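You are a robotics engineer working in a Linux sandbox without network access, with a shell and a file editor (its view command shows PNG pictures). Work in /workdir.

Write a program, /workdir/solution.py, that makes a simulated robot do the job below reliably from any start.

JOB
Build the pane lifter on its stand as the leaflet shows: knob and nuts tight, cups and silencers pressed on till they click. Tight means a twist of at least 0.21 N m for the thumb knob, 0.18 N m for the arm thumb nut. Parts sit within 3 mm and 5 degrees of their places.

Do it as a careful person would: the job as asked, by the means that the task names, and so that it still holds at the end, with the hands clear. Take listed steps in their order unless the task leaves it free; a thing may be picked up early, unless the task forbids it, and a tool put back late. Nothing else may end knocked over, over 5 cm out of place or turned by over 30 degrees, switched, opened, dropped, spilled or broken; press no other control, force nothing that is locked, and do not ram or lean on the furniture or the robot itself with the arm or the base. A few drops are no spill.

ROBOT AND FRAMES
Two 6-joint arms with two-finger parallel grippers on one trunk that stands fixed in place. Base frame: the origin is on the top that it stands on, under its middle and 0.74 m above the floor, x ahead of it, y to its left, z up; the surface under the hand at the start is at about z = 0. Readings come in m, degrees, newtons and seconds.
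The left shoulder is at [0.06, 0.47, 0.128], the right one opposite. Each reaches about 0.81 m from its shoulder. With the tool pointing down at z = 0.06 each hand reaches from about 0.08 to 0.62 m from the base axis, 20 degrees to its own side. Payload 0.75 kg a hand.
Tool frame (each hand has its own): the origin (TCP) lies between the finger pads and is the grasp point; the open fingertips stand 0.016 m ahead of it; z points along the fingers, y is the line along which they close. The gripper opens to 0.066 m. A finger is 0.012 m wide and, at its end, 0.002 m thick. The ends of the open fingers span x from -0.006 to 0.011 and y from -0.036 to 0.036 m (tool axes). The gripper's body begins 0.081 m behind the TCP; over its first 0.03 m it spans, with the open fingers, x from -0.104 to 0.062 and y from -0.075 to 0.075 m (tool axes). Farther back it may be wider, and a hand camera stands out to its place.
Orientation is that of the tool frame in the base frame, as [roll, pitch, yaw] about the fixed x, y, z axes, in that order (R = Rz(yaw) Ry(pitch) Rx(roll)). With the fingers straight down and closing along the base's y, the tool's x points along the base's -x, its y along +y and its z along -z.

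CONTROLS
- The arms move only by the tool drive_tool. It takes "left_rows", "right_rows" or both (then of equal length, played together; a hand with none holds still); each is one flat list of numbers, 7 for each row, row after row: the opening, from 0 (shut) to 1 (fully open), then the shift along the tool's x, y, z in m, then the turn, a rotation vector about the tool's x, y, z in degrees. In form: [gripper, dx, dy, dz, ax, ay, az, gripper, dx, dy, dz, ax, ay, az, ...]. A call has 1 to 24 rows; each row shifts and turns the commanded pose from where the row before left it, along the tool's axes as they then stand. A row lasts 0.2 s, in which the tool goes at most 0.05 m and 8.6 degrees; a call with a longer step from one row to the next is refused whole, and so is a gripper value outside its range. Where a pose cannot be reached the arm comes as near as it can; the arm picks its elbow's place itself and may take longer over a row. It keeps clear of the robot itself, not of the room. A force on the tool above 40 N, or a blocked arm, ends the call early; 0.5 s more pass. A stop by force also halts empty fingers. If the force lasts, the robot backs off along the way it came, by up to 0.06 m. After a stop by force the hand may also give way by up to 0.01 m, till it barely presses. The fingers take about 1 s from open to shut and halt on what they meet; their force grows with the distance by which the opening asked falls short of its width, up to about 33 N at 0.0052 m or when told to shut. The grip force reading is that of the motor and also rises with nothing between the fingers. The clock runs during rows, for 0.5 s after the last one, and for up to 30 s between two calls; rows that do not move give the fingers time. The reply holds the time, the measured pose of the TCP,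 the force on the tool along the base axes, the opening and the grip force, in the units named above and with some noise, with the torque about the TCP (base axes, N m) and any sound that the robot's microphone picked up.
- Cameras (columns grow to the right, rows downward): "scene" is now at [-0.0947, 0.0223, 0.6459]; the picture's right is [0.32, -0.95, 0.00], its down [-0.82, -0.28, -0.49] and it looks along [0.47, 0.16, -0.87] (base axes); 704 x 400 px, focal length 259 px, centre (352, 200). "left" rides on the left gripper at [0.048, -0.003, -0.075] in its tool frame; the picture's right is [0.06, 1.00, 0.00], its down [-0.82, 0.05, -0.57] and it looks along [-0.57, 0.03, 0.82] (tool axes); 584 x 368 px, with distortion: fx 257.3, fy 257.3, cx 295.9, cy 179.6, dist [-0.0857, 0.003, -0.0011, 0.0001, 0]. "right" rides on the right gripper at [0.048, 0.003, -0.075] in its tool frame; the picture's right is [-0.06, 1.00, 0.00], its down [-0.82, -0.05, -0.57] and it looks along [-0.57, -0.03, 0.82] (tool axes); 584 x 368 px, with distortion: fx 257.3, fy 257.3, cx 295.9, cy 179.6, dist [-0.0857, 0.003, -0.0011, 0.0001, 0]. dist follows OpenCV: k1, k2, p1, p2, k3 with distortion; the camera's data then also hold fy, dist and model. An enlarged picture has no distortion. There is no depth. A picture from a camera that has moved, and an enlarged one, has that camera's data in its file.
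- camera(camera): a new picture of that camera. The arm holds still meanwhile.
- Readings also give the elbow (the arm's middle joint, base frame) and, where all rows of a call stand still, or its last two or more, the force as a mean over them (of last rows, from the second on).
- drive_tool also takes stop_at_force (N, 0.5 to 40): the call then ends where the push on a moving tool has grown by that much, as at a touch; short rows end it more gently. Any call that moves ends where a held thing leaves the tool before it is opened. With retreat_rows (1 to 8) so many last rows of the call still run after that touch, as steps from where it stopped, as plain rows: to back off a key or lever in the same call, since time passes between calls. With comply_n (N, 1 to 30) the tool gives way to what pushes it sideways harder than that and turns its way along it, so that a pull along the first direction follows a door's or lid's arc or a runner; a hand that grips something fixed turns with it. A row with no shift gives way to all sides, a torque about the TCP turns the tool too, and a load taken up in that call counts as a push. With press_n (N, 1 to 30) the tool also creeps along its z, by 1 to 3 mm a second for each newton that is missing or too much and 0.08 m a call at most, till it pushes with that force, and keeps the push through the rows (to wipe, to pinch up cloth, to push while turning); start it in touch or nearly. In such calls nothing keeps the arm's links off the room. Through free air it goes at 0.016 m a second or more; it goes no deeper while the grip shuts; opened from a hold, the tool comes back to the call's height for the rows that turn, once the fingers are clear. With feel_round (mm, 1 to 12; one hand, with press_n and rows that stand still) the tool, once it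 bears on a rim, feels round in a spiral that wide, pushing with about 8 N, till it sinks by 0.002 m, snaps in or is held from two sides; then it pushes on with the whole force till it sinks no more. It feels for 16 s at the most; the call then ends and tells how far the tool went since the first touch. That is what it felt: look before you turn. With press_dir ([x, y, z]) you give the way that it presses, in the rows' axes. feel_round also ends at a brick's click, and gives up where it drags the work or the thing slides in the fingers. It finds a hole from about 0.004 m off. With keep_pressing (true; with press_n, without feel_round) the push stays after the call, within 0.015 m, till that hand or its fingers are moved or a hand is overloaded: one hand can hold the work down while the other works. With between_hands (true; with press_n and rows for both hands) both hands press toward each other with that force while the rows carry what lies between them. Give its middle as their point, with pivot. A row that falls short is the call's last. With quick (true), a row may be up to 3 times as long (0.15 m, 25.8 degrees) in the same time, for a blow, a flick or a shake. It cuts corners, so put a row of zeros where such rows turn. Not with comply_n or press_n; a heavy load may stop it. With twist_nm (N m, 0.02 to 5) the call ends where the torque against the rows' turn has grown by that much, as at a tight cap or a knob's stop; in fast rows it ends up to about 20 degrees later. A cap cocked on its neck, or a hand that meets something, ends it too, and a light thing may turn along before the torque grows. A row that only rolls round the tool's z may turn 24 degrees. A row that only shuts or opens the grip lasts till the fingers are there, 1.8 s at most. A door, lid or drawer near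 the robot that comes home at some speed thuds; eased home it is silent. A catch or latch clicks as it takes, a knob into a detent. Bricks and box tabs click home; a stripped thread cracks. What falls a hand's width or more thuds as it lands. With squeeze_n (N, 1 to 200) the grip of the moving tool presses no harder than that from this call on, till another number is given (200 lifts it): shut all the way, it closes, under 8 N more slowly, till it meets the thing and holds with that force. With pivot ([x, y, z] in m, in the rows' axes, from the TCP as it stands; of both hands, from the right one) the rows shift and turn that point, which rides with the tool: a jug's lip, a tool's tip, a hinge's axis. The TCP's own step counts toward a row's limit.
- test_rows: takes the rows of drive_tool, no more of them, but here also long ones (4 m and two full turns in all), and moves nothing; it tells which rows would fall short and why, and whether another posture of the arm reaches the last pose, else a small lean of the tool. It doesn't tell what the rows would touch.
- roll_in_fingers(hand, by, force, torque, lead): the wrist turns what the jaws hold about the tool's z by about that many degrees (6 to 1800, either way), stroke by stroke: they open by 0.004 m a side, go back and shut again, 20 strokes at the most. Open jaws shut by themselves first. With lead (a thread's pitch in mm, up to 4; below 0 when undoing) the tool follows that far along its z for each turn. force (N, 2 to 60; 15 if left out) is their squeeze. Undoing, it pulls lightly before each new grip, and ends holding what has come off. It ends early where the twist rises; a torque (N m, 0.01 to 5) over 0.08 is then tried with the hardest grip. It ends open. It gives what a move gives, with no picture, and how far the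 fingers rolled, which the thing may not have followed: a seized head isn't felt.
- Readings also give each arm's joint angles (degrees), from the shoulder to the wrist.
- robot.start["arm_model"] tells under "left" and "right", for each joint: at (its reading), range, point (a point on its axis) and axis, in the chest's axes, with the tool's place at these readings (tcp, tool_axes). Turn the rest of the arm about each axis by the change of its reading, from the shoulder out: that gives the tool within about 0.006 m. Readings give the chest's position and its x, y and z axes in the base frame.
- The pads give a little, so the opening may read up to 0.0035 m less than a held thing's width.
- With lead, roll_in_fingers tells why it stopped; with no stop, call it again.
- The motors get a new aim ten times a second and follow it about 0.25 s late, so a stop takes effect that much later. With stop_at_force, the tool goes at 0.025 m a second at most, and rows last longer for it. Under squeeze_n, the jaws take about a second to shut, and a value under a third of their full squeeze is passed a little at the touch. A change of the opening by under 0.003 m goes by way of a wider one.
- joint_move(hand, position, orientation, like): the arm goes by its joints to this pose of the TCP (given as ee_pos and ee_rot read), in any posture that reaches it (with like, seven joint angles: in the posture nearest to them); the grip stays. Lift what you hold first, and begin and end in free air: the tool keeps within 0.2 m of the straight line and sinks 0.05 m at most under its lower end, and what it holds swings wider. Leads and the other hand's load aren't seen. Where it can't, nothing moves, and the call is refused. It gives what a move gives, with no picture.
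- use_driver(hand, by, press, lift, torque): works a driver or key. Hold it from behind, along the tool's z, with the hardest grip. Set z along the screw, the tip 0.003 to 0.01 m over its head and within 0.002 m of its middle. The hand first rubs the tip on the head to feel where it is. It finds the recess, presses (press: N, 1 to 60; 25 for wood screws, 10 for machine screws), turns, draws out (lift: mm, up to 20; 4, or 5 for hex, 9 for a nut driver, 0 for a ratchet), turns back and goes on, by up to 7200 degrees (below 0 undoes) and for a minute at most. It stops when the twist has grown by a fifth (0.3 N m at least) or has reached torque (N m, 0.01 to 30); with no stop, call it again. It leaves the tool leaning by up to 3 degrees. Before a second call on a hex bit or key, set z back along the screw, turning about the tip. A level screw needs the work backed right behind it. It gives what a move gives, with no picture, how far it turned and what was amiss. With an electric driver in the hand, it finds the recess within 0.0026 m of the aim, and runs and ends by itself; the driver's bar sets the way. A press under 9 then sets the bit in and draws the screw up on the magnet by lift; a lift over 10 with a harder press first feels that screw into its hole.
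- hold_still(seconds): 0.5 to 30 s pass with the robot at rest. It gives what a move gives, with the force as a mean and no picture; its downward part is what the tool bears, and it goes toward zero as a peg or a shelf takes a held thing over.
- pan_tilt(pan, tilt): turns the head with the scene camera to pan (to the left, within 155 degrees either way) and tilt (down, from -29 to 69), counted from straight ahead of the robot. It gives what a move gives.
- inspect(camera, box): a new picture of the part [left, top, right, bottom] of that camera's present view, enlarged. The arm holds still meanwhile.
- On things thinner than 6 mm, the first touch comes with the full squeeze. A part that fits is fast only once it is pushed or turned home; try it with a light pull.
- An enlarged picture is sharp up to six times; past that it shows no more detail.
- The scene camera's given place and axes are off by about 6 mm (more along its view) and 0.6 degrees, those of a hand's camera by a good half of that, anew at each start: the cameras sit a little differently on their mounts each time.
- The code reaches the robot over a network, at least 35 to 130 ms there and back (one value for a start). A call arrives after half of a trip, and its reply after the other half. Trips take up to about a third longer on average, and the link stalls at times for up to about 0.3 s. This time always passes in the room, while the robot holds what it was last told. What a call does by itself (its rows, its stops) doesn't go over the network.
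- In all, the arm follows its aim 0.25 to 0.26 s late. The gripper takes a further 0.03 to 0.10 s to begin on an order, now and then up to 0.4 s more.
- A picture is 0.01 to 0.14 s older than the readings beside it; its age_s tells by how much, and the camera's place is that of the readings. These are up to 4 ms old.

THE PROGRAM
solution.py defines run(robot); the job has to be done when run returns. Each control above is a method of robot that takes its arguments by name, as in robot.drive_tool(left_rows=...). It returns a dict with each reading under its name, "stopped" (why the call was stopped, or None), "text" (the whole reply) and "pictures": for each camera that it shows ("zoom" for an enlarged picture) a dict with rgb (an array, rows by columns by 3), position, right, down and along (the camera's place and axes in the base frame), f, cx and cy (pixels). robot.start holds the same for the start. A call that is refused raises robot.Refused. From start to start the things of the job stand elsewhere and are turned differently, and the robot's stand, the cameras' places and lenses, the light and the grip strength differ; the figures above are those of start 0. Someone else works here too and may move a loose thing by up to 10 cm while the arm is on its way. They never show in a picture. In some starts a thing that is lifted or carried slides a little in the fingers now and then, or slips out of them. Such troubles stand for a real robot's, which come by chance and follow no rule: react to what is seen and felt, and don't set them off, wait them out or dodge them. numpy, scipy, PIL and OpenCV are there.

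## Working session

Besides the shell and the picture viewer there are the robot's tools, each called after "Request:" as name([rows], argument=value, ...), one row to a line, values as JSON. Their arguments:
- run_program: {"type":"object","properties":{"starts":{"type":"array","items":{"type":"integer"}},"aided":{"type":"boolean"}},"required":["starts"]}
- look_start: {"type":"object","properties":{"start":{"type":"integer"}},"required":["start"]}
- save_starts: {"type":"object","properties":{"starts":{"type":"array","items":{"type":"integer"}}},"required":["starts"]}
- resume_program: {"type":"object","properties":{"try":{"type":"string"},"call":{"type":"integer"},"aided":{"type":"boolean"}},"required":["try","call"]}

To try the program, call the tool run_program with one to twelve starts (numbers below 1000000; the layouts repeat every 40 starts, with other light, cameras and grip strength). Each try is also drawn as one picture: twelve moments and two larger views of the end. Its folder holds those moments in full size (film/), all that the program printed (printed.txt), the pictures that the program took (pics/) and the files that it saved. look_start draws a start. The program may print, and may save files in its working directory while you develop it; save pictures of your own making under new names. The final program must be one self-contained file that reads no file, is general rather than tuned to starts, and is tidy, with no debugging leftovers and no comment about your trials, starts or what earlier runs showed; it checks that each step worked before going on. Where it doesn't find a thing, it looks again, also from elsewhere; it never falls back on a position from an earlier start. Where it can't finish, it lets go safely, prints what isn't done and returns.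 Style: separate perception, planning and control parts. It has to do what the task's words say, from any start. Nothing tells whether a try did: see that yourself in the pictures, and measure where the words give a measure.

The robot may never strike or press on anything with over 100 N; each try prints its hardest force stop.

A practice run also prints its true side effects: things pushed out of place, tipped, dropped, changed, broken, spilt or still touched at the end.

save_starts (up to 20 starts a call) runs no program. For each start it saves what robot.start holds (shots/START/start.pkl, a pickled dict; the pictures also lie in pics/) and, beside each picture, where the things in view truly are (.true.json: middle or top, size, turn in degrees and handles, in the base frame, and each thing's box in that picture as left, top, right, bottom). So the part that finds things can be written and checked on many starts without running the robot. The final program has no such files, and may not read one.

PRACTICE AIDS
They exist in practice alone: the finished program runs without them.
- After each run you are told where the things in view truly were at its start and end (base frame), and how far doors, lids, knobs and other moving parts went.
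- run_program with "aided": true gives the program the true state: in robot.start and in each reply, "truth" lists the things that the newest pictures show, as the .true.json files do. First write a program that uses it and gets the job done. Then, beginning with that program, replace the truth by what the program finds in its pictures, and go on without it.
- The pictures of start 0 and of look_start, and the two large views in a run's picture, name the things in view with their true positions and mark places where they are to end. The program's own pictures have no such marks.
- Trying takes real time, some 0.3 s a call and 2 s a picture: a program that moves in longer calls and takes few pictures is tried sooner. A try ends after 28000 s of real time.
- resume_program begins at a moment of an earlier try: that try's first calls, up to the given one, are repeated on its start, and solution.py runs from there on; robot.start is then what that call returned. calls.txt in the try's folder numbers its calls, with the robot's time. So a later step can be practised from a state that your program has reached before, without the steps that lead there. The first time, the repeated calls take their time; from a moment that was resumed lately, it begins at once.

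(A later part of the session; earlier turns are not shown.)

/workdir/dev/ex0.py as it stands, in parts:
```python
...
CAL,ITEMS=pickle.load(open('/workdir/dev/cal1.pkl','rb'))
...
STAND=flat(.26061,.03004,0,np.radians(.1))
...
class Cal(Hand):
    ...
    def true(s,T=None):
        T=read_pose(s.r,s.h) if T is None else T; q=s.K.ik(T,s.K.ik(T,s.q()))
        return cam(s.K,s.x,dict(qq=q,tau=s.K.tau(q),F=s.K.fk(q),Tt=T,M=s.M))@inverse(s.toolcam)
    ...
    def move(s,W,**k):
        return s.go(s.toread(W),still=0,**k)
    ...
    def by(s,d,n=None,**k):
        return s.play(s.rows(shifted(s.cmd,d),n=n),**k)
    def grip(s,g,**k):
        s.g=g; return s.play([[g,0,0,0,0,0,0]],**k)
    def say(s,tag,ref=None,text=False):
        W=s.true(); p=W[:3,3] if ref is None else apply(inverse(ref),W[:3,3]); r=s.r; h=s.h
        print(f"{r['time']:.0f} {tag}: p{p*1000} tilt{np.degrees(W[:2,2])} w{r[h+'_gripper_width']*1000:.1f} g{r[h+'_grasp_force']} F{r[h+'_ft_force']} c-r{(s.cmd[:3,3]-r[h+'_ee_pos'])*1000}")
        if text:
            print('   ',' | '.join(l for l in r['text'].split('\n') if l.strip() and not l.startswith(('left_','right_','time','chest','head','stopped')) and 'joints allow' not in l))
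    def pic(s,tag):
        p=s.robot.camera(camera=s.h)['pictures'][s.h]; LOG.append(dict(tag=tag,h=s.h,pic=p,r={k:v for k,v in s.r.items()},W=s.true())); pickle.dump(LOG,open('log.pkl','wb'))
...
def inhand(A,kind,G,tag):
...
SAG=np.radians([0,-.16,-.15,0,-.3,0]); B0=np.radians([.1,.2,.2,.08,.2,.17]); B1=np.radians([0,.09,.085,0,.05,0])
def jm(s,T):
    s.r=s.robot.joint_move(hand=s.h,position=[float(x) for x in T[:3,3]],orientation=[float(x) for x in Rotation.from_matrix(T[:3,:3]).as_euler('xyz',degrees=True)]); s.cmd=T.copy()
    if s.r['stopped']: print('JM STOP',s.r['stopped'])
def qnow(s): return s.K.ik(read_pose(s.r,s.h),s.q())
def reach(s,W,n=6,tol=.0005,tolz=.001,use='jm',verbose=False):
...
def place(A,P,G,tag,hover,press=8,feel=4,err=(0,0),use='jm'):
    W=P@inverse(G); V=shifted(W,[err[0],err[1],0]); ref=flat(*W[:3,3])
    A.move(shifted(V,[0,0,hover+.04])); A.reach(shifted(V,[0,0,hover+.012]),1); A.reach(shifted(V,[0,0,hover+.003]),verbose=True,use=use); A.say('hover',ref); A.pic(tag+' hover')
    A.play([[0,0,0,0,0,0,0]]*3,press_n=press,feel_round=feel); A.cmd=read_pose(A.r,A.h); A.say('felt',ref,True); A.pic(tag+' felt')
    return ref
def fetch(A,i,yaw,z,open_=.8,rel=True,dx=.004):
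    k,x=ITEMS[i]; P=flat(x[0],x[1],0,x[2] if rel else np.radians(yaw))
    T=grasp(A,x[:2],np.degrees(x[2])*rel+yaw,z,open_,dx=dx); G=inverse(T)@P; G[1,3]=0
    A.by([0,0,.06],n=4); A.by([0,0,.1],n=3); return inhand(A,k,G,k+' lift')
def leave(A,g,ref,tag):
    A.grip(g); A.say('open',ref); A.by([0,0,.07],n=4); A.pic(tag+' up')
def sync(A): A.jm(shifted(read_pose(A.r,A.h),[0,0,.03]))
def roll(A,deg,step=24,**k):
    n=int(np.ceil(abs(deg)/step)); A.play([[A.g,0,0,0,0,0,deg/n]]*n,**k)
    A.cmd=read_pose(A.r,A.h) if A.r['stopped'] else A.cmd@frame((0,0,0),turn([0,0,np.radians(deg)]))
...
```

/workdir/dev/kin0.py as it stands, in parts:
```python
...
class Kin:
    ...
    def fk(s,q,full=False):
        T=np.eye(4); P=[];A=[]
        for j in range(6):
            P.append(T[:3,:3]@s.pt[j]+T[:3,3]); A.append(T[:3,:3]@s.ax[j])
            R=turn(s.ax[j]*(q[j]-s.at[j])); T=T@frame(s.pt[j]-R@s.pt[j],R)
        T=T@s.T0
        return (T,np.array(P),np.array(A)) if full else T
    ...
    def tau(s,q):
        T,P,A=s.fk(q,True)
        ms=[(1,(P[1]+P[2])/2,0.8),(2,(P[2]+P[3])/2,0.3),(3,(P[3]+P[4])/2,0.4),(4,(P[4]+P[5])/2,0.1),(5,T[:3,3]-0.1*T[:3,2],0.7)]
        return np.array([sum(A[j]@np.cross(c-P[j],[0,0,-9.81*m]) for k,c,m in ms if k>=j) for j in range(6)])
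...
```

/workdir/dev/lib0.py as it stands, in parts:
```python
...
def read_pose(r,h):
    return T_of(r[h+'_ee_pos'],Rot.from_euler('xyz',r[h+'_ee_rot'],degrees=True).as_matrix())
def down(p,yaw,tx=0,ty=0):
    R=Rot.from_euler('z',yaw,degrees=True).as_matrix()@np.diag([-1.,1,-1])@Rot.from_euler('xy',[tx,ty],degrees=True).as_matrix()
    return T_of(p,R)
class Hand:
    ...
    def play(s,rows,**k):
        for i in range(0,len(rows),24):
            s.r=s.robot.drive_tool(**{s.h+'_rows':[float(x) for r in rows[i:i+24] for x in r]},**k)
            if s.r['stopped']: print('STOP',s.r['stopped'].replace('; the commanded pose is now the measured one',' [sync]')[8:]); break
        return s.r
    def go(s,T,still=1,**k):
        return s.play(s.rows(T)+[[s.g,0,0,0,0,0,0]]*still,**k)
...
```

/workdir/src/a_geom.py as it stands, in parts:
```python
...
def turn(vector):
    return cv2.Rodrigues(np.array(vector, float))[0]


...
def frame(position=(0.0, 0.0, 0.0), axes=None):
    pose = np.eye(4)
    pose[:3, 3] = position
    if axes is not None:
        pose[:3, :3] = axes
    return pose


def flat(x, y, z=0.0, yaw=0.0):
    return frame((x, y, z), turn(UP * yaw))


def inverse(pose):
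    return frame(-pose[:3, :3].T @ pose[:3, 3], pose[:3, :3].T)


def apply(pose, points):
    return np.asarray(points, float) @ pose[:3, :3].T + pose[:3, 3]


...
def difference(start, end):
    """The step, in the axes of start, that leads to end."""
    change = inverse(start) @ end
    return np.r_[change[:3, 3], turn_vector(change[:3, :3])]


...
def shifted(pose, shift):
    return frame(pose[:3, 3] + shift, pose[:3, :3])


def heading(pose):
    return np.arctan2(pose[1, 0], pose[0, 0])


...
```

Request:
resume_program(try="runs/015_start1", call=59)

```text
start 1: the program ran to its end; ended at 130 s after 26 calls; force stops 0; side effects: pl knob is still touched; picture: runs/017_start1/film.png
truly, at the start (base frame, m): main beam middle [0.052, 0.273, 0.018], turned -113.0 degrees; vacuum ejector middle [0.431, 0.462, 0.011], turned 52.0 degrees; cross arm middle [0.225, 0.225, 0.025], turned 98.0 degrees; buffer sleeve middle [0.279, -0.322, 0.012], turned 124.0 degrees; buffer sleeve middle [0.118, -0.034, 0.012], turned 125.0 degrees; cross arm middle [0.353, 0.363, 0.025], turned -94.0 degrees; buffer sleeve middle [0.204, -0.439, 0.012], turned 6.0 degrees; buffer sleeve middle [0.382, -0.407, 0.012], turned -171.0 degrees; thumb knob middle [0.202, -0.09, 0.01], turned 177.0 degrees; arm thumb nut middle [0.515, -0.304, 0.008], turned -133.0 degrees; exhaust silencer middle [0.318, -0.071, 0.016], turned 79.0 degrees; bellows suction cup middle [0.144, 0.045, 0.016], turned 131.0 degrees; bellows suction cup middle [0.382, 0.04, 0.016], turned 131.0 degrees; arm thumb nut middle [0.1, -0.107, 0.008], turned -178.0 degrees; exhaust silencer middle [0.214, -0.204, 0.016], turned 110.0 degrees; bellows suction cup middle [0.413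, -0.099, 0.016], turned -44.0 degrees
truly, at the end (base frame, m): main beam middle [0.26, 0.029, 0.068], turned -90.0 degrees; vacuum ejector middle [0.261, 0.03, 0.073], turned -90.0 degrees; cross arm middle [0.225, 0.225, 0.025], turned 98.0 degrees; buffer sleeve middle [0.279, -0.322, 0.012], turned 124.0 degrees; buffer sleeve middle [0.118, -0.034, 0.012], turned 125.0 degrees; cross arm middle [0.353, 0.363, 0.025], turned -94.0 degrees; buffer sleeve middle [0.204, -0.439, 0.012], turned 6.0 degrees; thumb knob middle [0.26, 0.03, 0.1], turned 67.0 degrees; exhaust silencer middle [0.318, -0.071, 0.016], turned 79.0 degrees; bellows suction cup middle [0.144, 0.045, 0.016], turned 131.0 degrees; bellows suction cup middle [0.382, 0.04, 0.016], turned 131.0 degrees; arm thumb nut middle [0.1, -0.107, 0.008], turned -178.0 degrees; exhaust silencer middle [0.214, -0.204, 0.016], turned 110.0 degrees; bellows suction cup middle [0.413, -0.099, 0.016], turned -44.0 degrees; bellows suction cup middle [0.131, -0.332, 0.016], turned 94.0 degrees; leaflet middle [0.569, 0.004, 0.133], turned -89.0 degrees
  reach 0.5/0.7
102 shut: p[ 1.05 -0.45 21.23] tilt[ 0.1  -0.06] w29.6 g27.3 F[-2.0, -1.6, 6.4] c-r[-0.26  1.54  2.39]
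  kn lift inhand q0.75 origin [-0.44 -0.57  0.48] rot [0.12 2.21 0.04]
  reach 0.9/1.7 0.8/0.1 0.4/-0.0
111 hover: p[ 0.25 -0.36 11.98] tilt[1.13 2.05] w29.6 g26.7 F[-4.8, -14.6, -2.9] c-r[-0.39  3.73  8.15]
STOP in row 3 (right hand): it sank and bears again, or is held from two sides [sync]
118 felt: p[-0.33  0.76  6.78] tilt[1.07 1.93] w29.6 g27.5 F[6.5, 15.0, 8.0] c-r[0. 0. 0.]
    the right tool went since the first touch: [-0.0004, -0.0002, -0.0042]
121 turn: p[ 0.82 -2.38  5.87] roll149.2 err0.8 w29.6 g27.0 Tz0.03
128 grip: p[ 1.05 -1.26  5.55] roll-149.9 err0.1 w30.8 g7.2 Tz0.0
STOP in row 5 (right hand): the torque grew by the amount asked [sync]
130 turn: p[ 8.82 -8.5   4.84] roll-77.9 err0.0 w25.9 g6.8 Tz-0.02
```

```bash
cd /workdir; cat >> dev/ex0.py <<'EOF'
def orbit(A,deg,centre,step=24,**k):
    pv=apply(inverse(A.true()),[*centre,A.true()[2,3]]); pv[2]=0
    n=int(np.ceil(abs(deg)/step)); A.play([[A.g,0,0,0,0,0,deg/n]]*n,pivot=[float(x) for x in pv],**k)
    A.cmd=read_pose(A.r,A.h) if A.r['stopped'] else A.cmd@frame(pv)@frame((0,0,0),turn([0,0,np.radians(deg)]))@frame(-pv)
def rs(A,tag,ref):
    W=A.true(); r=A.r; h=A.h; c=apply(inverse(W),ref[:3,3])*1000
    print(f"{r['time']:.0f} {tag}: c{c[:2].round(1)} z{(W[2,3]-ref[2,3])*1000:.1f} roll{r[h+'_joint angles'][6]} err{np.degrees(difference(read_pose(r,h),A.cmd)[5]):.1f} w{r[h+'_gripper_width']*1000:.1f} g{r[h+'_grasp_force']} Tz{r[h+'_ft_torque'][2]}",*[(k,r[k]) for k in r if not k.startswith(('left','right','chest','head','pict','text','time','stopped'))])
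def screw(R,ref,wopen,n=10,sq=12):
    for i in range(n):
        orbit(R,150-R.r[R.h+'_joint angles'][6],ref[:2,3],twist_nm=.1); rs(R,'turn',ref)
        if R.r['stopped']: break
        z=R.true()[2,3]
        R.grip(wopen/.066); orbit(R,-300,ref[:2,3])
        W=R.true(); W=down([*ref[:2,3],z],np.degrees(heading(W))+180)@frame((-.004,0,0)); R.reach(W,2,tol=.001)
        R.grip(0,squeeze_n=sq); rs(R,'grip',ref)
        if i%3==0: R.pic('grip')
EOF
cat > solution.py <<'EOF'
import sys; sys.path.insert(0,'/workdir/dev')
from ex0 import *
def run(robot):
    L,R=Cal(robot,'left'),Cal(robot,'right'); sync(R)
    R.go(down([.2,-.15,.15],0))
    G=fetch(R,8,0,.015+.007,rel=False,dx=.004)
    ref=place(R,STAND@flat(0,0,.084,np.radians(60)),G,'kn',.009,press=5,err=(0,0))
    ref=STAND@flat(0,0,.084+.022)
    screw(R,ref,.04)
    R.pic('end')
EOF
```

```text
(no output)
```

Request:
resume_program(try="runs/015_start1", call=59)

```text
start 1: the program crashed; ended at 137 s after 24 calls; force stops 0; side effects: pl ejector is still touched; picture: runs/018_start1/film.png
truly, at the start (base frame, m): main beam middle [0.052, 0.273, 0.018], turned -113.0 degrees; vacuum ejector middle [0.431, 0.462, 0.011], turned 52.0 degrees; cross arm middle [0.225, 0.225, 0.025], turned 98.0 degrees; buffer sleeve middle [0.279, -0.322, 0.012], turned 124.0 degrees; buffer sleeve middle [0.118, -0.034, 0.012], turned 125.0 degrees; cross arm middle [0.353, 0.363, 0.025], turned -94.0 degrees; buffer sleeve middle [0.204, -0.439, 0.012], turned 6.0 degrees; buffer sleeve middle [0.382, -0.407, 0.012], turned -171.0 degrees; thumb knob middle [0.202, -0.09, 0.01], turned 177.0 degrees; arm thumb nut middle [0.515, -0.304, 0.008], turned -133.0 degrees; exhaust silencer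 middle [0.318, -0.071, 0.016], turned 79.0 degrees; bellows suction cup middle [0.144, 0.045, 0.016], turned 131.0 degrees; bellows suction cup middle [0.382, 0.04, 0.016], turned 131.0 degrees; arm thumb nut middle [0.1, -0.107, 0.008], turned -178.0 degrees; exhaust silencer middle [0.214, -0.204, 0.016], turned 110.0 degrees; bellows suction cup middle [0.413, -0.099, 0.016], turned -44.0 degrees
truly, at the end (base frame, m): main beam middle [0.26, 0.029, 0.068], turned -90.0 degrees; vacuum ejector middle [0.261, 0.03, 0.073], turned -90.0 degrees; cross arm middle [0.225, 0.225, 0.025], turned 98.0 degrees; buffer sleeve middle [0.279, -0.322, 0.012], turned 124.0 degrees; buffer sleeve middle [0.118, -0.034, 0.012], turned 125.0 degrees; cross arm middle [0.353, 0.363, 0.025], turned -94.0 degrees; buffer sleeve middle [0.204, -0.439, 0.012], turned 6.0 degrees; buffer sleeve middle [0.382, -0.407, 0.012], turned -171.0 degrees; thumb knob middle [0.26, 0.03, 0.101], turned 96.0 degrees; exhaust silencer middle [0.318, -0.071, 0.016], turned 79.0 degrees; bellows suction cup middle [0.144, 0.045, 0.016], turned 131.0 degrees; bellows suction cup middle [0.382, 0.04, 0.016], turned 131.0 degrees; arm thumb nut middle [0.1, -0.107, 0.008], turned -178.0 degrees; exhaust silencer middle [0.214, -0.204, 0.016], turned 110.0 degrees; bellows suction cup middle [0.413, -0.099, 0.016], turned -44.0 degrees; bellows suction cup middle [0.131, -0.332, 0.016], turned 94.0 degrees
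  reach 0.2/0.2
102 shut: p[ 3.84 -0.22 21.28] tilt[0.02 0.16] w29.7 g27.1 F[0.3, 1.3, 6.3] c-r[0.68 1.21 2.14]
  kn lift inhand q0.80 origin [-0.91 -0.46  1.  ] rot [-0.05 -0.99  0.01]
  reach 0.9/2.5 0.6/-1.1 0.8/-0.9 1.3/0.1 0.7/-0.9 1.4/-0.8
114 hover: p[-0.85 -1.19 11.17] tilt[-0.83 -1.18] w29.7 g27.2 F[6.2, 16.4, 1.0] c-r[ 1.75  1.01 21.24]
132 felt: p[-0.97 -0.56  6.63] tilt[0.04 2.14] w29.8 g27.0 F[2.4, 7.5, 19.4] c-r[0. 0. 0.]
    the right tool went since the first touch: [-0.0001, -0.0004, -0.0003]
136 turn: c[ 4.6 -0.8] z5.4 roll149.4 err0.7 w29.8 g26.6 Tz0.07
Traceback (most recent call last):
  File "solution.py", line 9, in run
    screw(R,ref,.04)
    ~~~~~^^^^^^^^^^^
  File "/workdir/dev/ex0.py", line 121, in screw
    R.grip(wopen/.066); orbit(R,-300,ref[:2,3])
                        ~~~~~^^^^^^^^^^^^^^^^^^
  File "/workdir/dev/ex0.py", line 111, in orbit
    n=int(np.ceil(abs(deg)/step)); A.play([[A.g,0,0,0,0,0,deg/n]]*n,pivot=[float(x) for x in pv],**k)
                                   ~~~~~~^^^^^^^^^^^^^^^^^^^^^^^^^^^^^^^^^^^^^^^^^^^^^^^^^^^^^^^^^^^^
  File "/workdir/dev/lib0.py", line 22, in play
    s.r=s.robot.drive_tool(**{s.h+'_rows':[float(x) for r in rows[i:i+24] for x in r]},**k)
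        ~~~~~~~~~~~~~~~~~~^^^^^^^^^^^^^^^^^^^^^^^^^^^^^^^^^^^^^^^^^^^^^^^^^^^^^^^^^^^^^^^^^
Refused: row 1 steps farther than a row can; nothing moved
```

```bash
cd /workdir; sed -i 's/pivot=\[float(x) for x in pv\],\*\*k)/pivot=[float(x) for x in pv],quick=True,**k)/' dev/ex0.py; grep -n "" runs/018_start1/calls.txt | tail -5
cat > solution.py <<'EOF'
import sys; sys.path.insert(0,'/workdir/dev')
from ex0 import *
def run(robot):
    R=Cal(robot,'right'); R.g=0
    R.play([[0,0,0,0.001,0,0,0]],stop_at_force=1); R.jm(read_pose(R.r,'right'))
    ref=STAND@flat(0,0,.084+.022)
    screw(R,ref,.04)
    R.pic('end')
EOF
```

```text
78:78 114.1 s camera
79:79 132.2 s drive_tool
80:80 132.4 s camera
81:81 135.7 s drive_tool
82:82 136.8 s drive_tool
```

Request:
resume_program(try="runs/018_start1", call=79)

```text
start 1: the program ran to its end; ended at 234 s after 52 calls; force stops 0; side effects: pl knob is still touched; picture: runs/019_start1/film.png
truly, at the start (base frame, m): main beam middle [0.052, 0.273, 0.018], turned -113.0 degrees; vacuum ejector middle [0.431, 0.462, 0.011], turned 52.0 degrees; cross arm middle [0.225, 0.225, 0.025], turned 98.0 degrees; buffer sleeve middle [0.279, -0.322, 0.012], turned 124.0 degrees; buffer sleeve middle [0.118, -0.034, 0.012], turned 125.0 degrees; cross arm middle [0.353, 0.363, 0.025], turned -94.0 degrees; buffer sleeve middle [0.204, -0.439, 0.012], turned 6.0 degrees; buffer sleeve middle [0.382, -0.407, 0.012], turned -171.0 degrees; thumb knob middle [0.202, -0.09, 0.01], turned 177.0 degrees; arm thumb nut middle [0.515, -0.304, 0.008], turned -133.0 degrees; exhaust silencer middle [0.318, -0.071, 0.016], turned 79.0 degrees; bellows suction cup middle [0.144, 0.045, 0.016], turned 131.0 degrees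; bellows suction cup middle [0.382, 0.04, 0.016], turned 131.0 degrees; arm thumb nut middle [0.1, -0.107, 0.008], turned -178.0 degrees; exhaust silencer middle [0.214, -0.204, 0.016], turned 110.0 degrees; bellows suction cup middle [0.413, -0.099, 0.016], turned -44.0 degrees
truly, at the end (base frame, m): main beam middle [0.26, 0.029, 0.068], turned -89.0 degrees; vacuum ejector middle [0.26, 0.031, 0.073], turned -88.0 degrees; cross arm middle [0.225, 0.225, 0.025], turned 98.0 degrees; buffer sleeve middle [0.279, -0.322, 0.012], turned 124.0 degrees; buffer sleeve middle [0.118, -0.034, 0.012], turned 125.0 degrees; cross arm middle [0.353, 0.363, 0.025], turned -94.0 degrees; buffer sleeve middle [0.204, -0.439, 0.012], turned 6.0 degrees; thumb knob middle [0.26, 0.03, 0.094], turned -83.0 degrees; arm thumb nut middle [0.515, -0.304, 0.008], turned -133.0 degrees; exhaust silencer middle [0.318, -0.071, 0.016], turned 79.0 degrees; bellows suction cup middle [0.144, 0.045, 0.016], turned 131.0 degrees; bellows suction cup middle [0.382, 0.04, 0.016], turned 131.0 degrees; arm thumb nut middle [0.1, -0.107, 0.008], turned -178.0 degrees; exhaust silencer middle [0.214, -0.204, 0.016], turned 110.0 degrees; bellows suction cup middle [0.413, -0.099, 0.016], turned -44.0 degrees; bellows suction cup middle [0.131, -0.332, 0.016], turned 94.0 degrees
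STOP in row 1 (right hand): the force on the tool changed by as much as was asked; the commanded pose now lies on the row's line, as far along as the tool got
137 turn: c[ 4.4 -0.9] z5.2 roll148.9 err1.0 w29.5 g27.3 Tz0.04
144 grip: c[ 3.1 -1.7] z5.9 roll-149.3 err-0.0 w31.0 g10.4 Tz0.0
147 turn: c[ 2.9 -0.7] z3.2 roll149.0 err0.7 w30.4 g9.9 Tz0.05
154 grip: c[ 3.  -1.5] z4.0 roll-149.9 err0.0 w31.3 g10.3 Tz-0.04
158 turn: c[ 4.7 -0.8] z5.2 roll149.2 err0.5 w30.1 g10.6 Tz0.04
166 grip: c[ 3.  -1.8] z5.2 roll-149.8 err0.2 w30.9 g9.6 Tz0.01
171 turn: c[ 4.2 -0.7] z3.4 roll149.1 err0.8 w30.2 g10.3 Tz0.04
179 grip: c[ 3.3 -1.6] z2.6 roll-149.6 err0.2 w30.9 g10.5 Tz-0.01
185 turn: c[ 5.1 -0.6] z4.6 roll149.2 err0.8 w30.0 g9.8 Tz0.03
192 grip: c[ 3.3 -1.7] z4.9 roll-150.0 err0.2 w30.8 g9.4 Tz0.03
198 turn: c[ 4.3 -0.9] z2.0 roll149.1 err0.9 w30.1 g10.8 Tz0.08
206 grip: c[ 4.  -1.5] z-0.6 roll-148.9 err-0.2 w30.5 g10.2 Tz-0.02
211 turn: c[ 4.7 -0.7] z0.2 roll149.0 err0.4 w30.2 g10.6 Tz0.02
219 grip: c[ 3.6 -1.6] z1.7 roll-150.3 err0.1 w31.3 g9.9 Tz0.02
225 turn: c[ 3.8 -0.8] z-2.1 roll148.9 err0.9 w30.3 g11.3 Tz0.02
STOP in row 13 (right hand): the arm was blocked [sync]
233 grip: c[ 2.6 -3. ] z-8.6 roll-67.1 err-4.2 w52.8 g9.9 Tz-0.81 ('stops so far', 1)
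STOP in row 3 (right hand): the held thing left the tool [sync]
234 turn: c[9.1 0.5] z3.2 roll-44.9 err0.0 w37.2 g0.0 Tz-0.03 ('stops so far', 1)
```

```bash
cd /workdir; tail -9 runs/019_start1/calls.txt; cat >> dev/ex0.py <<'EOF'
def centre(A,**k):
    q=qnow(A); A.go(A.K.fk(q+SAG*A.K.tau(q)),still=0,**k)
def regrip(R,ref,wopen,z,sq,back=-150):
    centre(R); R.grip(wopen/.066); orbit(R,back-R.r[R.h+'_joint angles'][6],ref[:2,3]); rs(R,'back',ref)
    W=R.true(); W=down([*ref[:2,3],z],np.degrees(heading(W))+180)@frame((-.004,0,0)); R.reach(W,2,tol=.0012,tolz=.002); centre(R)
    R.grip(0,squeeze_n=sq); rs(R,'grip',ref)
EOF
cat > solution.py <<'EOF'
import sys; sys.path.insert(0,'/workdir/dev')
from ex0 import *
def run(robot):
    R=Cal(robot,'right'); R.g=0
    q=qnow(R); R.jm(R.K.fk(q+SAG*R.K.tau(q)))
    ref=STAND@flat(0,0,.084+.023)
    for i in range(3):
        regrip(R,ref,.04,ref[2,3],12)
        orbit(R,300,ref[:2,3],twist_nm=.1); rs(R,'turn',ref)
        if R.r['stopped']: break
    regrip(R,ref,.04,ref[2,3],200,-60)
    for tw in (.1,.2,.3,.45,.6,.8,1.1):
        R.play([[0,0,0,0,0,0,1.0]]*24,twist_nm=tw); R.cmd=read_pose(R.r,'right') if R.r['stopped'] else R.cmd@frame((0,0,0),turn([0,0,np.radians(24)])); rs(R,f'tw{tw}',ref)
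    R.pic('end')
EOF
```

```text
123 219.3 s camera
124 225.2 s drive_tool
125 226.2 s drive_tool
126 229.3 s drive_tool
127 230.3 s joint_move
128 231.2 s joint_move
129 232.6 s drive_tool
130 233.9 s drive_tool
131 234.0 s camera
```

Request:
resume_program(try="runs/019_start1", call=124)

```text
start 1: the program ran to its end; ended at 287 s after 29 calls; force stops 0; side effects: pl knob is still touched; picture: runs/020_start1/film.png
truly, at the start (base frame, m): main beam middle [0.052, 0.273, 0.018], turned -113.0 degrees; vacuum ejector middle [0.431, 0.462, 0.011], turned 52.0 degrees; cross arm middle [0.225, 0.225, 0.025], turned 98.0 degrees; buffer sleeve middle [0.279, -0.322, 0.012], turned 124.0 degrees; buffer sleeve middle [0.118, -0.034, 0.012], turned 125.0 degrees; cross arm middle [0.353, 0.363, 0.025], turned -94.0 degrees; buffer sleeve middle [0.204, -0.439, 0.012], turned 6.0 degrees; buffer sleeve middle [0.382, -0.407, 0.012], turned -171.0 degrees; thumb knob middle [0.202, -0.09, 0.01], turned 177.0 degrees; arm thumb nut middle [0.515, -0.304, 0.008], turned -133.0 degrees; exhaust silencer middle [0.318, -0.071, 0.016], turned 79.0 degrees; bellows suction cup middle [0.144, 0.045, 0.016], turned 131.0 degrees; bellows suction cup middle [0.382, 0.04, 0.016], turned 131.0 degrees; arm thumb nut middle [0.1, -0.107, 0.008], turned -178.0 degrees; exhaust silencer middle [0.214, -0.204, 0.016], turned 110.0 degrees; bellows suction cup middle [0.413, -0.099, 0.016], turned -44.0 degrees
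truly, at the end (base frame, m): main beam middle [0.26, 0.029, 0.068], turned -90.0 degrees; vacuum ejector middle [0.26, 0.031, 0.073], turned -88.0 degrees; cross arm middle [0.225, 0.225, 0.025], turned 98.0 degrees; buffer sleeve middle [0.279, -0.322, 0.012], turned 124.0 degrees; buffer sleeve middle [0.118, -0.034, 0.012], turned 125.0 degrees; cross arm middle [0.353, 0.363, 0.025], turned -94.0 degrees; buffer sleeve middle [0.204, -0.439, 0.012], turned 6.0 degrees; thumb knob middle [0.26, 0.03, 0.093], turned -177.0 degrees; exhaust silencer middle [0.318, -0.071, 0.016], turned 79.0 degrees; bellows suction cup middle [0.144, 0.045, 0.016], turned 131.0 degrees; bellows suction cup middle [0.382, 0.04, 0.016], turned 131.0 degrees; arm thumb nut middle [0.1, -0.107, 0.008], turned -178.0 degrees; exhaust silencer middle [0.214, -0.204, 0.016], turned 110.0 degrees; bellows suction cup middle [0.413, -0.099, 0.016], turned -44.0 degrees; bellows suction cup middle [0.131, -0.332, 0.016], turned 94.0 degrees; leaflet middle [0.569, 0.004, 0.133], turned -89.0 degrees
232 back: c[ 2.9 -0.9] z-7.1 roll-149.1 err-0.4 w40.0 g0.1 Tz0.0
235 grip: c[ 2.7 -1.5] z0.9 roll-149.1 err0.0 w30.9 g10.1 Tz0.04
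239 turn: c[ 3.2 -0.8] z0.7 roll149.0 err1.8 w30.5 g12.2 Tz0.17
244 back: c[4.3 0.8] z-2.7 roll-149.6 err-0.0 w40.6 g0.0 Tz0.03
247 grip: c[ 3.1 -1.6] z0.9 roll-149.7 err-0.2 w30.4 g10.0 Tz-0.01
STOP in row 3 (right hand): the torque grew by the amount asked [sync]
248 turn: c[ 3.9 -1.7] z1.4 roll-137.0 err0.0 w30.9 g8.0 Tz-0.06
252 back: c[5.  0.5] z16.2 roll-60.2 err0.7 w39.6 g0.1 Tz0.04
255 grip: c[ 4.4 -2. ] z-2.1 roll-60.2 err0.3 w30.6 g27.1 Tz-0.01
STOP in row 4 (right hand): the torque grew by the amount asked [sync]
256 tw0.1: c[ 4.4 -1.9] z-2.1 roll-59.5 err0.0 w30.6 g27.0 Tz-0.08
STOP in row 4 (right hand): the torque grew by the amount asked [sync]
258 tw0.2: c[ 4.4 -2. ] z-2.1 roll-59.0 err0.0 w30.6 g27.2 Tz-0.08
STOP in row 10 (right hand): the torque grew by the amount asked [sync]
262 tw0.3: c[ 4.4 -1.9] z-2.1 roll-53.1 err0.0 w30.6 g26.6 Tz-0.09
269 tw0.45: c[ 3.7 -1.8] z-2.0 roll-31.4 err2.2 w30.4 g27.0 Tz0.2
275 tw0.6: c[ 2.6 -1.8] z-2.0 roll-10.3 err5.0 w30.1 g27.3 Tz0.66
280 tw0.8: c[ 2.  -1.2] z-2.1 roll16.9 err1.7 w30.2 g26.9 Tz0.24
286 tw1.1: c[-0.3 -0.9] z-2.0 roll38.4 err4.3 w30.7 g27.1 Tz0.58
```

```bash
cd /workdir; cat >> dev/ex0.py <<'EOF'
def tru(A,name):
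    r=A.robot.camera(camera=A.h); t=[x for x in r['truth'] if x['name']==name]
    if not t: t=[x for x in A.robot.camera(camera='scene')['truth'] if x['name']==name]
    t=min(t,key=lambda x:np.linalg.norm(np.array(x['centre'])-A.true()[:3,3])) if t else None
    print('      true',t and (t['centre'],t['yaw'],t['tilt']))
EOF
cat > solution.py <<'EOF'
import sys; sys.path.insert(0,'/workdir/dev')
from ex0 import *
def run(robot):
    R=Cal(robot,'right'); R.g=0
    q=qnow(R); R.jm(R.K.fk(q+SAG*R.K.tau(q)))
    ref=STAND@flat(0,0,.084+.023); tru(R,'thumb knob')
    regrip(R,ref,.04,ref[2,3],200); tru(R,'thumb knob')
    orbit(R,200,ref[:2,3],twist_nm=.1); rs(R,'turn',ref); tru(R,'thumb knob')
    regrip(R,ref,.04,ref[2,3],200); tru(R,'thumb knob')
    for i in range(14):
        orbit(R,15,ref[:2,3],step=5); R.play([[0,0,0,0,0,0,0]]*2); rs(R,f'step',ref); tru(R,'thumb knob')
    orbit(R,15,ref[:2,3],step=3,twist_nm=.05); R.say('stop',ref); R.grip(.7); R.say('open',ref); centre(R); R.say('centre',ref); orbit(R,-60,ref[:2,3]); R.say('back',ref)
EOF
```

```text
(no output)
```

Request:
resume_program(try="runs/019_start1", call=124, aided=true)

```text
start 1: the program ran to its end; ended at 288 s after 64 calls; force stops 0; side effects: none; picture: runs/021_start1/film.png
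truly, at the start (base frame, m): main beam middle [0.052, 0.273, 0.018], turned -113.0 degrees; vacuum ejector middle [0.431, 0.462, 0.011], turned 52.0 degrees; cross arm middle [0.225, 0.225, 0.025], turned 98.0 degrees; buffer sleeve middle [0.279, -0.322, 0.012], turned 124.0 degrees; buffer sleeve middle [0.118, -0.034, 0.012], turned 125.0 degrees; cross arm middle [0.353, 0.363, 0.025], turned -94.0 degrees; buffer sleeve middle [0.204, -0.439, 0.012], turned 6.0 degrees; buffer sleeve middle [0.382, -0.407, 0.012], turned -171.0 degrees; thumb knob middle [0.202, -0.09, 0.01], turned 177.0 degrees; arm thumb nut middle [0.515, -0.304, 0.008], turned -133.0 degrees; exhaust silencer middle [0.318, -0.071, 0.016], turned 79.0 degrees; bellows suction cup middle [0.144, 0.045, 0.016], turned 131.0 degrees; bellows suction cup middle [0.382, 0.04, 0.016], turned 131.0 degrees; arm thumb nut middle [0.1, -0.107, 0.008], turned -178.0 degrees; exhaust silencer middle [0.214, -0.204, 0.016], turned 110.0 degrees; bellows suction cup middle [0.413, -0.099, 0.016], turned -44.0 degrees
truly, at the end (base frame, m): main beam middle [0.26, 0.029, 0.068], turned -90.0 degrees; vacuum ejector middle [0.26, 0.031, 0.073], turned -88.0 degrees; cross arm middle [0.225, 0.225, 0.025], turned 98.0 degrees; buffer sleeve middle [0.279, -0.322, 0.012], turned 124.0 degrees; buffer sleeve middle [0.118, -0.034, 0.012], turned 125.0 degrees; cross arm middle [0.353, 0.363, 0.025], turned -94.0 degrees; buffer sleeve middle [0.204, -0.439, 0.012], turned 6.0 degrees; thumb knob middle [0.26, 0.03, 0.093], turned -177.0 degrees; exhaust silencer middle [0.318, -0.071, 0.016], turned 79.0 degrees; bellows suction cup middle [0.144, 0.045, 0.016], turned 131.0 degrees; bellows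 suction cup middle [0.382, 0.04, 0.016], turned 131.0 degrees; arm thumb nut middle [0.1, -0.107, 0.008], turned -178.0 degrees; exhaust silencer middle [0.214, -0.204, 0.016], turned 110.0 degrees; bellows suction cup middle [0.413, -0.099, 0.016], turned -44.0 degrees; bellows suction cup middle [0.131, -0.332, 0.016], turned 94.0 degrees; leaflet middle [0.569, 0.004, 0.133], turned -89.0 degrees
'centre': [0.225, 0.225, 0.025], 'size': [0.024, 0.146, 0.05], 'yaw': 98.0, 'tilt': 0, 'foot_top_z': [0.0, 0.05]}, {'name': 'buffer sleeve', 'centre': [0.279, -0.322, 0.012], 'size': [0.018, 0.017, 0.024], 'yaw': 124.0, 'tilt': 0, 'foot_top_z': [0.0, 0.024]}, {'name': 'buffer sleeve', 'centre': [0.118, -0.034, 0.012], 'size': [0.018, 0.017, 0.024], 'yaw': 125.0, 'tilt': 0, 'foot_top_z': [0.0, 0.024]}, {'name': 'cross arm', 'centre': [0.353, 0.363, 0.025], 'size': [0.024, 0.146, 0.05], 'yaw': -94.0, 'tilt': 0, 'foot_top_z': [0.0, 0.05]}, {'name': 'buffer sleeve', 'centre': [0.204, -0.439, 0.012], 'size': [0.018, 0.017, 0.024], 'yaw': 6.0, 'tilt': 0, 'foot_top_z': [0.0, 0.024]}, {'name': 'thumb knob', 'centre': [0.26, 0.03, 0.093], 'size': [0.032, 0.03, 0.019], 'yaw': -177.0, 'tilt': 0, 'foot_top_z': [0.084, 0.103]}, {'name': 'exhaust silencer', 'centre': [0.318, -0.071, 0.016], 'size': [0.016, 0.016, 0.031], 'yaw': 79.0, 'tilt': 0, 'foot_top_z': [0.0, 0.031]}, {'name': 'bellows suction cup', 'centre': [0.144, 0.045, 0.016], 'size': [0.04, 0.04, 0.031], 'yaw': 131.0, 'tilt': 0, 'foot_top_z': [0.0, 0.031]}, {'name': 'bellows suction cup', 'centre': [0.382, 0.04, 0.016], 'size': [0.04, 0.04, 0.031], 'yaw': 131.0, 'tilt': 0, 'foot_top_z': [0.0, 0.031]}, {'name': 'arm thumb nut', 'centre': [0.1, -0.107, 0.008], 'size': [0.026, 0.025, 0.016], 'yaw': -178.0, 'tilt': 0, 'foot_top_z':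 [0.0, 0.016]}, {'name': 'exhaust silencer', 'centre': [0.214, -0.204, 0.016], 'size': [0.016, 0.016, 0.031], 'yaw': 110.0, 'tilt': 0, 'foot_top_z': [0.0, 0.031]}, {'name': 'bellows suction cup', 'centre': [0.413, -0.099, 0.016], 'size': [0.04, 0.04, 0.031], 'yaw': -44.0, 'tilt': 0, 'foot_top_z': [0.0, 0.031]}, {'name': 'bellows suction cup', 'centre': [0.131, -0.332, 0.016], 'size': [0.04, 0.04, 0.031], 'yaw': 94.0, 'tilt': 0, 'foot_top_z': [0.0, 0.031]}, {'name': 'leaflet', 'centre': [0.569, 0.004, 0.133], 'size': [0.42, 0.193, 0.265], 'yaw': -89.0, 'tilt': 0, 'foot_top_z': [0.0, 0.265]}])
      true ([0.26, 0.03, 0.093], -177.0, 0)
STOP in row 4 (right hand): the torque grew by the amount asked [sync]
284 stop: p[23.18  0.4   1.41] tilt[1.24 0.88] w17.1 g27.0 F[-6.9, -14.9, -0.5] c-r[0. 0. 0.]
285 open: p[23.06  0.11  0.01] tilt[1.26 0.91] w46.1 g0.0 F[2.9, 7.9, 2.4] c-r[0.1 0.3 1.4]
286 centre: p[23.17  0.92  1.36] tilt[1.27 1.15] w46.1 g0.0 F[1.7, 5.6, -3.4] c-r[ 0.75  1.22 14.21]
287 back: p[10.05 20.45 16.99] tilt[1.88 2.71] w46.1 g0.1 F[-7.8, -20.2, -5.7] c-r[-0.66  1.   -2.45]
```

```bash
cd /workdir; sed -i "s/'pict','text','time','stopped'/'pict','text','time','stopped','truth'/" dev/ex0.py; sed "s/('truth'.*//" runs/021_start1/printed.txt | cut -c1-150
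```

```text
      true ([0.26, 0.03, 0.094], 133.0, 0)
232 back: c[ 2.4 -0.1] z-7.1 roll-149.1 err-0.4 w39.7 g0.1 Tz-0.04 
235 grip: c[ 3.  -1.5] z0.2 roll-149.2 err0.0 w30.6 g26.0 Tz0.05 
      true ([0.26, 0.03, 0.094], 134.0, 0)
239 turn: c[ 3.5 -1. ] z-0.6 roll49.6 err0.7 w29.9 g27.3 Tz0.09 
      true ([0.26, 0.03, 0.094], -58.0, 0)
244 back: c[ 6.7 -1. ] z-5.4 roll-149.2 err0.1 w40.1 g0.1 Tz-0.02 
247 grip: c[ 4.3 -1.7] z-0.5 roll-149.4 err-0.1 w31.0 g27.1 Tz0.02 
      true ([0.26, 0.03, 0.094], -57.0, 0)
249 step: c[ 4.2 -1.6] z-0.7 roll-134.6 err0.2 w31.0 g27.2 Tz0.09 
      true ([0.26, 0.03, 0.094], -72.0, 0)
252 step: c[ 4.1 -1.9] z-0.7 roll-119.9 err0.6 w31.0 g27.5 Tz0.08 
      true ([0.26, 0.03, 0.094], -87.0, 0)
254 step: c[ 3.8 -2. ] z-0.5 roll-104.8 err0.5 w31.0 g26.6 Tz0.1 
      true ([0.26, 0.03, 0.094], -102.0, 0)
257 step: c[ 3.7 -2. ] z-0.6 roll-89.3 err0.1 w31.0 g26.9 Tz0.12 
      true ([0.26, 0.03, 0.094], -117.0, 0)
260 step: c[ 3.6 -2. ] z-0.7 roll-74.6 err0.2 w31.0 g27.4 Tz0.12 
      true ([0.26, 0.03, 0.094], -132.0, 0)
262 step: c[ 3.4 -2. ] z-0.7 roll-60.1 err0.8 w31.0 g26.7 Tz0.14 
      true ([0.26, 0.03, 0.093], -146.0, 0)
265 step: c[ 4. -2.] z-0.7 roll-45.6 err1.3 w31.0 g27.3 Tz0.2 
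      true ([0.26, 0.03, 0.093], -157.0, 0)
267 step: c[ 5.2 -1.8] z-0.1 roll-30.3 err0.9 w29.7 g26.7 Tz0.2 
      true ([0.26, 0.03, 0.093], -157.0, 0)
270 step: c[ 5.2 -1.7] z-0.2 roll-17.3 err2.9 w29.7 g27.1 Tz0.52 
      true ([0.26, 0.03, 0.093], -167.0, 0)
272 step: c[ 6.4 -1.6] z-0.0 roll-2.8 err3.2 w30.0 g26.6 Tz0.6 
      true ([0.26, 0.03, 0.093], -176.0, 0)
274 step: c[10.6 -1. ] z0.1 roll13.9 err1.1 w29.8 g27.3 Tz0.28 
      true ([0.26, 0.03, 0.093], -176.0, 0)
277 step: c[10.  -0.9] z0.2 roll28.2 err1.6 w29.6 g27.5 Tz0.31 
      true ([0.26, 0.03, 0.093], -176.0, 0)
280 step: c[12.6 -0.6] z0.4 roll44.1 err0.3 w28.8 g26.8 Tz0.02 
      true ([0.26, 0.03, 0.093], -177.0, 0)
282 step: c[16.6 -0.6] z0.6 roll58.7 err0.3 w26.7 g26.9 Tz0.15 
      true ([0.26, 0.03, 0.093], -177.0, 0)
STOP in row 4 (right hand): the torque grew by the amount asked [sync]
284 stop: p[23.18  0.4   1.41] tilt[1.24 0.88] w17.1 g27.0 F[-6.9, -14.9, -0.5] c-r[0. 0. 0.]
285 open: p[23.06  0.11  0.01] tilt[1.26 0.91] w46.1 g0.0 F[2.9, 7.9, 2.4] c-r[0.1 0.3 1.4]
286 centre: p[23.17  0.92  1.36] tilt[1.27 1.15] w46.1 g0.0 F[1.7, 5.6, -3.4] c-r[ 0.75  1.22 14.21]
287 back: p[10.05 20.45 16.99] tilt[1.88 2.71] w46.1 g0.1 F[-7.8, -20.2, -5.7] c-r[-0.66  1.   -2.45]
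```

```bash
cd /workdir; tail -3 runs/021_start1/calls.txt; grep -c -i "crack\|sound" runs/021_start1/printed.txt; cat >> dev/ex0.py <<'EOF'
def jcentre(A):
    q=qnow(A); A.jm(A.K.fk(q+SAG*A.K.tau(q)))
def regrip2(R,ref,wopen,z,back=-165,dx=.003):
    R.grip(wopen/.066); roll(R,back-R.r[R.h+'_joint angles'][6]); rs(R,'back',ref)
    W=R.true(); W=down([*ref[:2,3],z],np.degrees(heading(W))+180)@frame((-dx,0,0)); e=W[:3,3]-R.true()[:3,3]
    if np.hypot(*e[:2])>.0018 or abs(e[2])>.003: R.reach(W,3,tol=.001,tolz=.002,verbose=True); jcentre(R)
    R.grip(0,squeeze_n=200); rs(R,'grip',ref)
EOF
cat > solution.py <<'EOF'
import sys; sys.path.insert(0,'/workdir/dev')
from ex0 import *
def run(robot):
    L,R=Cal(robot,'left'),Cal(robot,'right'); sync(R); sync(L); R.by([0,0,.05]); R.go(down([.25,-.3,.2],0))
    G=fetch(L,2,-90,.021,.65)
    ref=place(L,STAND@flat(0,.098,.062,np.pi/2),G,'ar',.024,err=(.001,0))
    leave(L,.55,ref,'ar'); L.go(down([.33,.35,.2],0))
    k,x=ITEMS[5]; P=flat(x[0],x[1],0,x[2]); W=down([x[0],x[1],.021],np.degrees(x[2])+90,-10,0)@frame((-.004,0,0)); print(W[:3,2])
    L.g=.6; L.move(shifted(W,[0,0,.06])); L.reach(shifted(W,[0,0,.02]),1); L.reach(W,verbose=True); L.grip(0); L.say('shut',P); G=inverse(L.true())@P
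    L.by([0,0,.06],n=4); L.by([0,0,.1],n=3); G=inhand(L,k,G,'lean lift')
    ref=place(L,STAND@flat(0,-.098,.062,-np.pi/2),G,'ar2',.024,err=(0,.001))
    leave(L,.55,ref,'ar2'); L.go(down([.3,.35,.22],0))
    R.go(down([.48,-.3,.15],0))
    G=fetch(R,9,20,.015+.007,.6,rel=False,dx=.003)
    ref=place(R,STAND@flat(0,-.098,.073,np.radians(60)),G,'nu',.013,press=5,err=(0,0))
EOF
```

```text
186 285.3 s drive_tool
187 286.1 s drive_tool
188 287.4 s drive_tool
0
```

Request:
resume_program(try="runs/021_start1", call=188)

```text
start 1: the program crashed; ended at 340 s after 37 calls; force stops 0; side effects: pl arm1 is still touched; picture: runs/022_start1/film.png
truly, at the start (base frame, m): main beam middle [0.052, 0.273, 0.018], turned -113.0 degrees; vacuum ejector middle [0.431, 0.462, 0.011], turned 52.0 degrees; cross arm middle [0.225, 0.225, 0.025], turned 98.0 degrees; buffer sleeve middle [0.279, -0.322, 0.012], turned 124.0 degrees; buffer sleeve middle [0.118, -0.034, 0.012], turned 125.0 degrees; cross arm middle [0.353, 0.363, 0.025], turned -94.0 degrees; buffer sleeve middle [0.204, -0.439, 0.012], turned 6.0 degrees; buffer sleeve middle [0.382, -0.407, 0.012], turned -171.0 degrees; thumb knob middle [0.202, -0.09, 0.01], turned 177.0 degrees; arm thumb nut middle [0.515, -0.304, 0.008], turned -133.0 degrees; exhaust silencer middle [0.318, -0.071, 0.016], turned 79.0 degrees; bellows suction cup middle [0.144, 0.045, 0.016], turned 131.0 degrees; bellows suction cup middle [0.382, 0.04, 0.016], turned 131.0 degrees; arm thumb nut middle [0.1, -0.107, 0.008], turned -178.0 degrees; exhaust silencer middle [0.214, -0.204, 0.016], turned 110.0 degrees; bellows suction cup middle [0.413, -0.099, 0.016], turned -44.0 degrees
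truly, at the end (base frame, m): main beam middle [0.26, 0.029, 0.068], turned -90.0 degrees; vacuum ejector middle [0.26, 0.03, 0.073], turned -88.0 degrees; cross arm middle [0.261, 0.126, 0.087], turned 90.0 degrees; buffer sleeve middle [0.279, -0.322, 0.012], turned 124.0 degrees; buffer sleeve middle [0.118, -0.034, 0.012], turned 125.0 degrees; cross arm middle [0.247, -0.05, 0.114], turned -90.0 degrees; buffer sleeve middle [0.204, -0.439, 0.012], turned 6.0 degrees; buffer sleeve middle [0.382, -0.407, 0.012], turned -171.0 degrees; thumb knob middle [0.26, 0.03, 0.093], turned -176.0 degrees; arm thumb nut middle [0.515, -0.304, 0.008], turned -133.0 degrees; exhaust silencer middle [0.318, -0.071, 0.016], turned 79.0 degrees; bellows suction cup middle [0.144, 0.045, 0.016], turned 131.0 degrees; bellows suction cup middle [0.382, 0.04, 0.016], turned 131.0 degrees; arm thumb nut middle [0.1, -0.107, 0.008], turned -178.0 degrees; exhaust silencer middle [0.214, -0.204, 0.016], turned 110.0 degrees; bellows suction cup middle [0.131, -0.332, 0.016], turned 94.0 degrees
  reach 0.0/0.2
298 shut: p[ 4.15  1.12 20.43] tilt[-0.08 -0.04] w23.5 g27.2 F[1.9, -2.6, 6.6] c-r[ 0.47 -0.96  0.86]
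  ar lift inhand q0.72 origin [-0.49  0.33  1.32] rot [-0.63 -0.82 -0.02]
  reach 0.6/-1.2 0.3/-1.1 0.4/-1.5 0.4/-0.4
307 hover: p[ 1.36  0.21 26.59] tilt[-0.77 -0.6 ] w23.5 g26.9 F[0.2, 0.0, -7.2] c-r[ 1.55 -4.69 17.31]
STOP in row 3 (left hand): it sank and bears again, or is held from two sides [sync]
321 felt: p[ 1.59 -1.52 -1.9 ] tilt[-0.8  -1.39] w23.5 g26.9 F[1.1, 0.4, 0.8] c-r[0. 0. 0.]
    the left tool went since the first touch: [-0.0021, 0.0034, -0.025]
322 open: p[ 1.59 -1.52 -1.8 ] tilt[-0.8  -1.39] w36.4 g0.0 F[-0.1, 0.7, 0.4] c-r[ 0.   0.  -0.1]
[ 0.01  0.17 -0.98]
  reach 1.1/1.3 0.4/-0.7
332 shut: p[-0.06  3.54 20.35] tilt[ 0.81 10.  ] w24.0 g26.8 F[-2.0, 2.0, 0.5] c-r[ 1.95 -0.79  3.09]
  lean lift inhand q0.72 origin [-1.84  2.95  3.88] rot [-4.56  0.46 -0.12]
Traceback (most recent call last):
  File "solution.py", line 11, in run
    ref=place(L,STAND@flat(0,-.098,.062,-np.pi/2),G,'ar2',.024,err=(0,.001))
  File "/workdir/dev/ex0.py", line 92, in place
    A.move(shifted(V,[0,0,hover+.04])); A.reach(shifted(V,[0,0,hover+.012]),1); A.reach(shifted(V,[0,0,hover+.003]),verbose=True,use=use); A.say('hover',ref); A.pic(tag+' hover')
                                                                                ~~~~~~~^^^^^^^^^^^^^^^^^^^^^^^^^^^^^^^^^^^^^^^^^^^^^^^^^^
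  File "/workdir/dev/ex0.py", line 77, in reach
    if use=='jm': jm(s,s.K.fk(aim))
                  ~~^^^^^^^^^^^^^^^
  File "/workdir/dev/ex0.py", line 66, in jm
    s.r=s.robot.joint_move(hand=s.h,position=[float(x) for x in T[:3,3]],orientation=[float(x) for x in Rotation.from_matrix(T[:3,:3]).as_euler('xyz',degrees=True)]); s.cmd=T.copy()
        ~~~~~~~~~~~~~~~~~~^^^^^^^^^^^^^^^^^^^^^^^^^^^^^^^^^^^^^^^^^^^^^^^^^^^^^^^^^^^^^^^^^^^^^^^^^^^^^^^^^^^^^^^^^^^^^^^^^^^^^^^^^^^^^^^^^^^^^^^^^^^^^^^^^^^^^^^^^^^
Refused: it found no way there; nothing moved
```

```bash
cd /workdir; grep -n "32[0-9]\.[0-9] s" runs/022_start1/calls.txt; cat >> dev/ex0.py <<'EOF'
def fetch_lean(A,i,lean,z,open_,dx=.004):
    k,x=ITEMS[i]; sh=np.array([.06,.47 if A.h=='left' else -.47]); az=np.arctan2(*(x[:2]-sh)[::-1]); P=flat(x[0],x[1],0,az)
    W=down([x[0],x[1],z],np.degrees(az),0,-lean)@frame((-dx,0,-.015))
    A.g=open_; A.move(shifted(W,[0,0,.08])); A.reach(shifted(W,[0,0,.03]),1); A.reach(shifted(W,[0,0,.008]),1); A.reach(W,verbose=True,tol=.0007); A.grip(0); A.say('shut',flat(*x[:2])); G=inverse(A.true())@P; G[1,3]=0
    A.by([0,0,.06],n=4); A.by([0,0,.1],n=3); return inhand(A,k,G,k+' lift')
def place(A,P,G,tag,hover,press=8,feel=4,err=(0,0),use='jm'):
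    W=P@inverse(G); V=shifted(W,[err[0],err[1],0]); ref=flat(*W[:3,3])
    A.move(shifted(V,[0,0,hover+.04])); A.reach(shifted(V,[0,0,hover+.012]),1); A.reach(shifted(V,[0,0,hover+.003]),verbose=True,use=use); A.say('hover',ref); A.pic(tag+' hover')
    A.play([[0,0,0,0,0,0,0]]*3,press_n=press,feel_round=feel,press_dir=[float(x) for x in -A.cmd[2,:3]]); A.cmd=read_pose(A.r,A.h); A.say('felt',ref,True); A.pic(tag+' felt')
    return ref
EOF
cat > solution.py <<'EOF'
import sys; sys.path.insert(0,'/workdir/dev')
from ex0 import *
def run(robot):
    L,R=Cal(robot,'left'),Cal(robot,'right'); sync(L); sync(R); L.go(down([.15,0,.2],-60))
    G=fetch_lean(L,13,15,.008,.6)
    ref=place(L,STAND@flat(0,.098,.073,np.radians(-60)),G,'nu',.013,press=5,err=(0,0))
    L.grip(.6); L.by([0,0,.03]); ref=STAND@flat(0,.098,.073+.023)
    z=ref[2,3]+.011; L.reach(down([*ref[:2,3],z+.02],-60+165),1); L.pic('rest'); L.reach(down([*ref[:2,3],z],-60+165)@frame((-.003,0,0)),verbose=True); jcentre(L); L.grip(0); rs(L,'grip',ref)
    for i in range(16):
        roll(L,165-L.r['left_joint angles'][6],twist_nm=.1); rs(L,'turn',ref)
        if L.r['stopped']: break
        z-=.0009; regrip2(L,ref,.04,z)
        if i%4==0: L.pic('grip'); tru(L,'arm thumb nut')
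    tru(L,'arm thumb nut')
EOF
```

```text
208:208 321.0 s drive_tool
209:209 321.2 s camera
210:210 322.3 s drive_tool
211:211 323.7 s drive_tool
212:212 323.9 s camera
213:213 325.9 s drive_tool
214:214 327.2 s drive_tool
215:215 328.3 s joint_move
216:216 329.4 s joint_move
```

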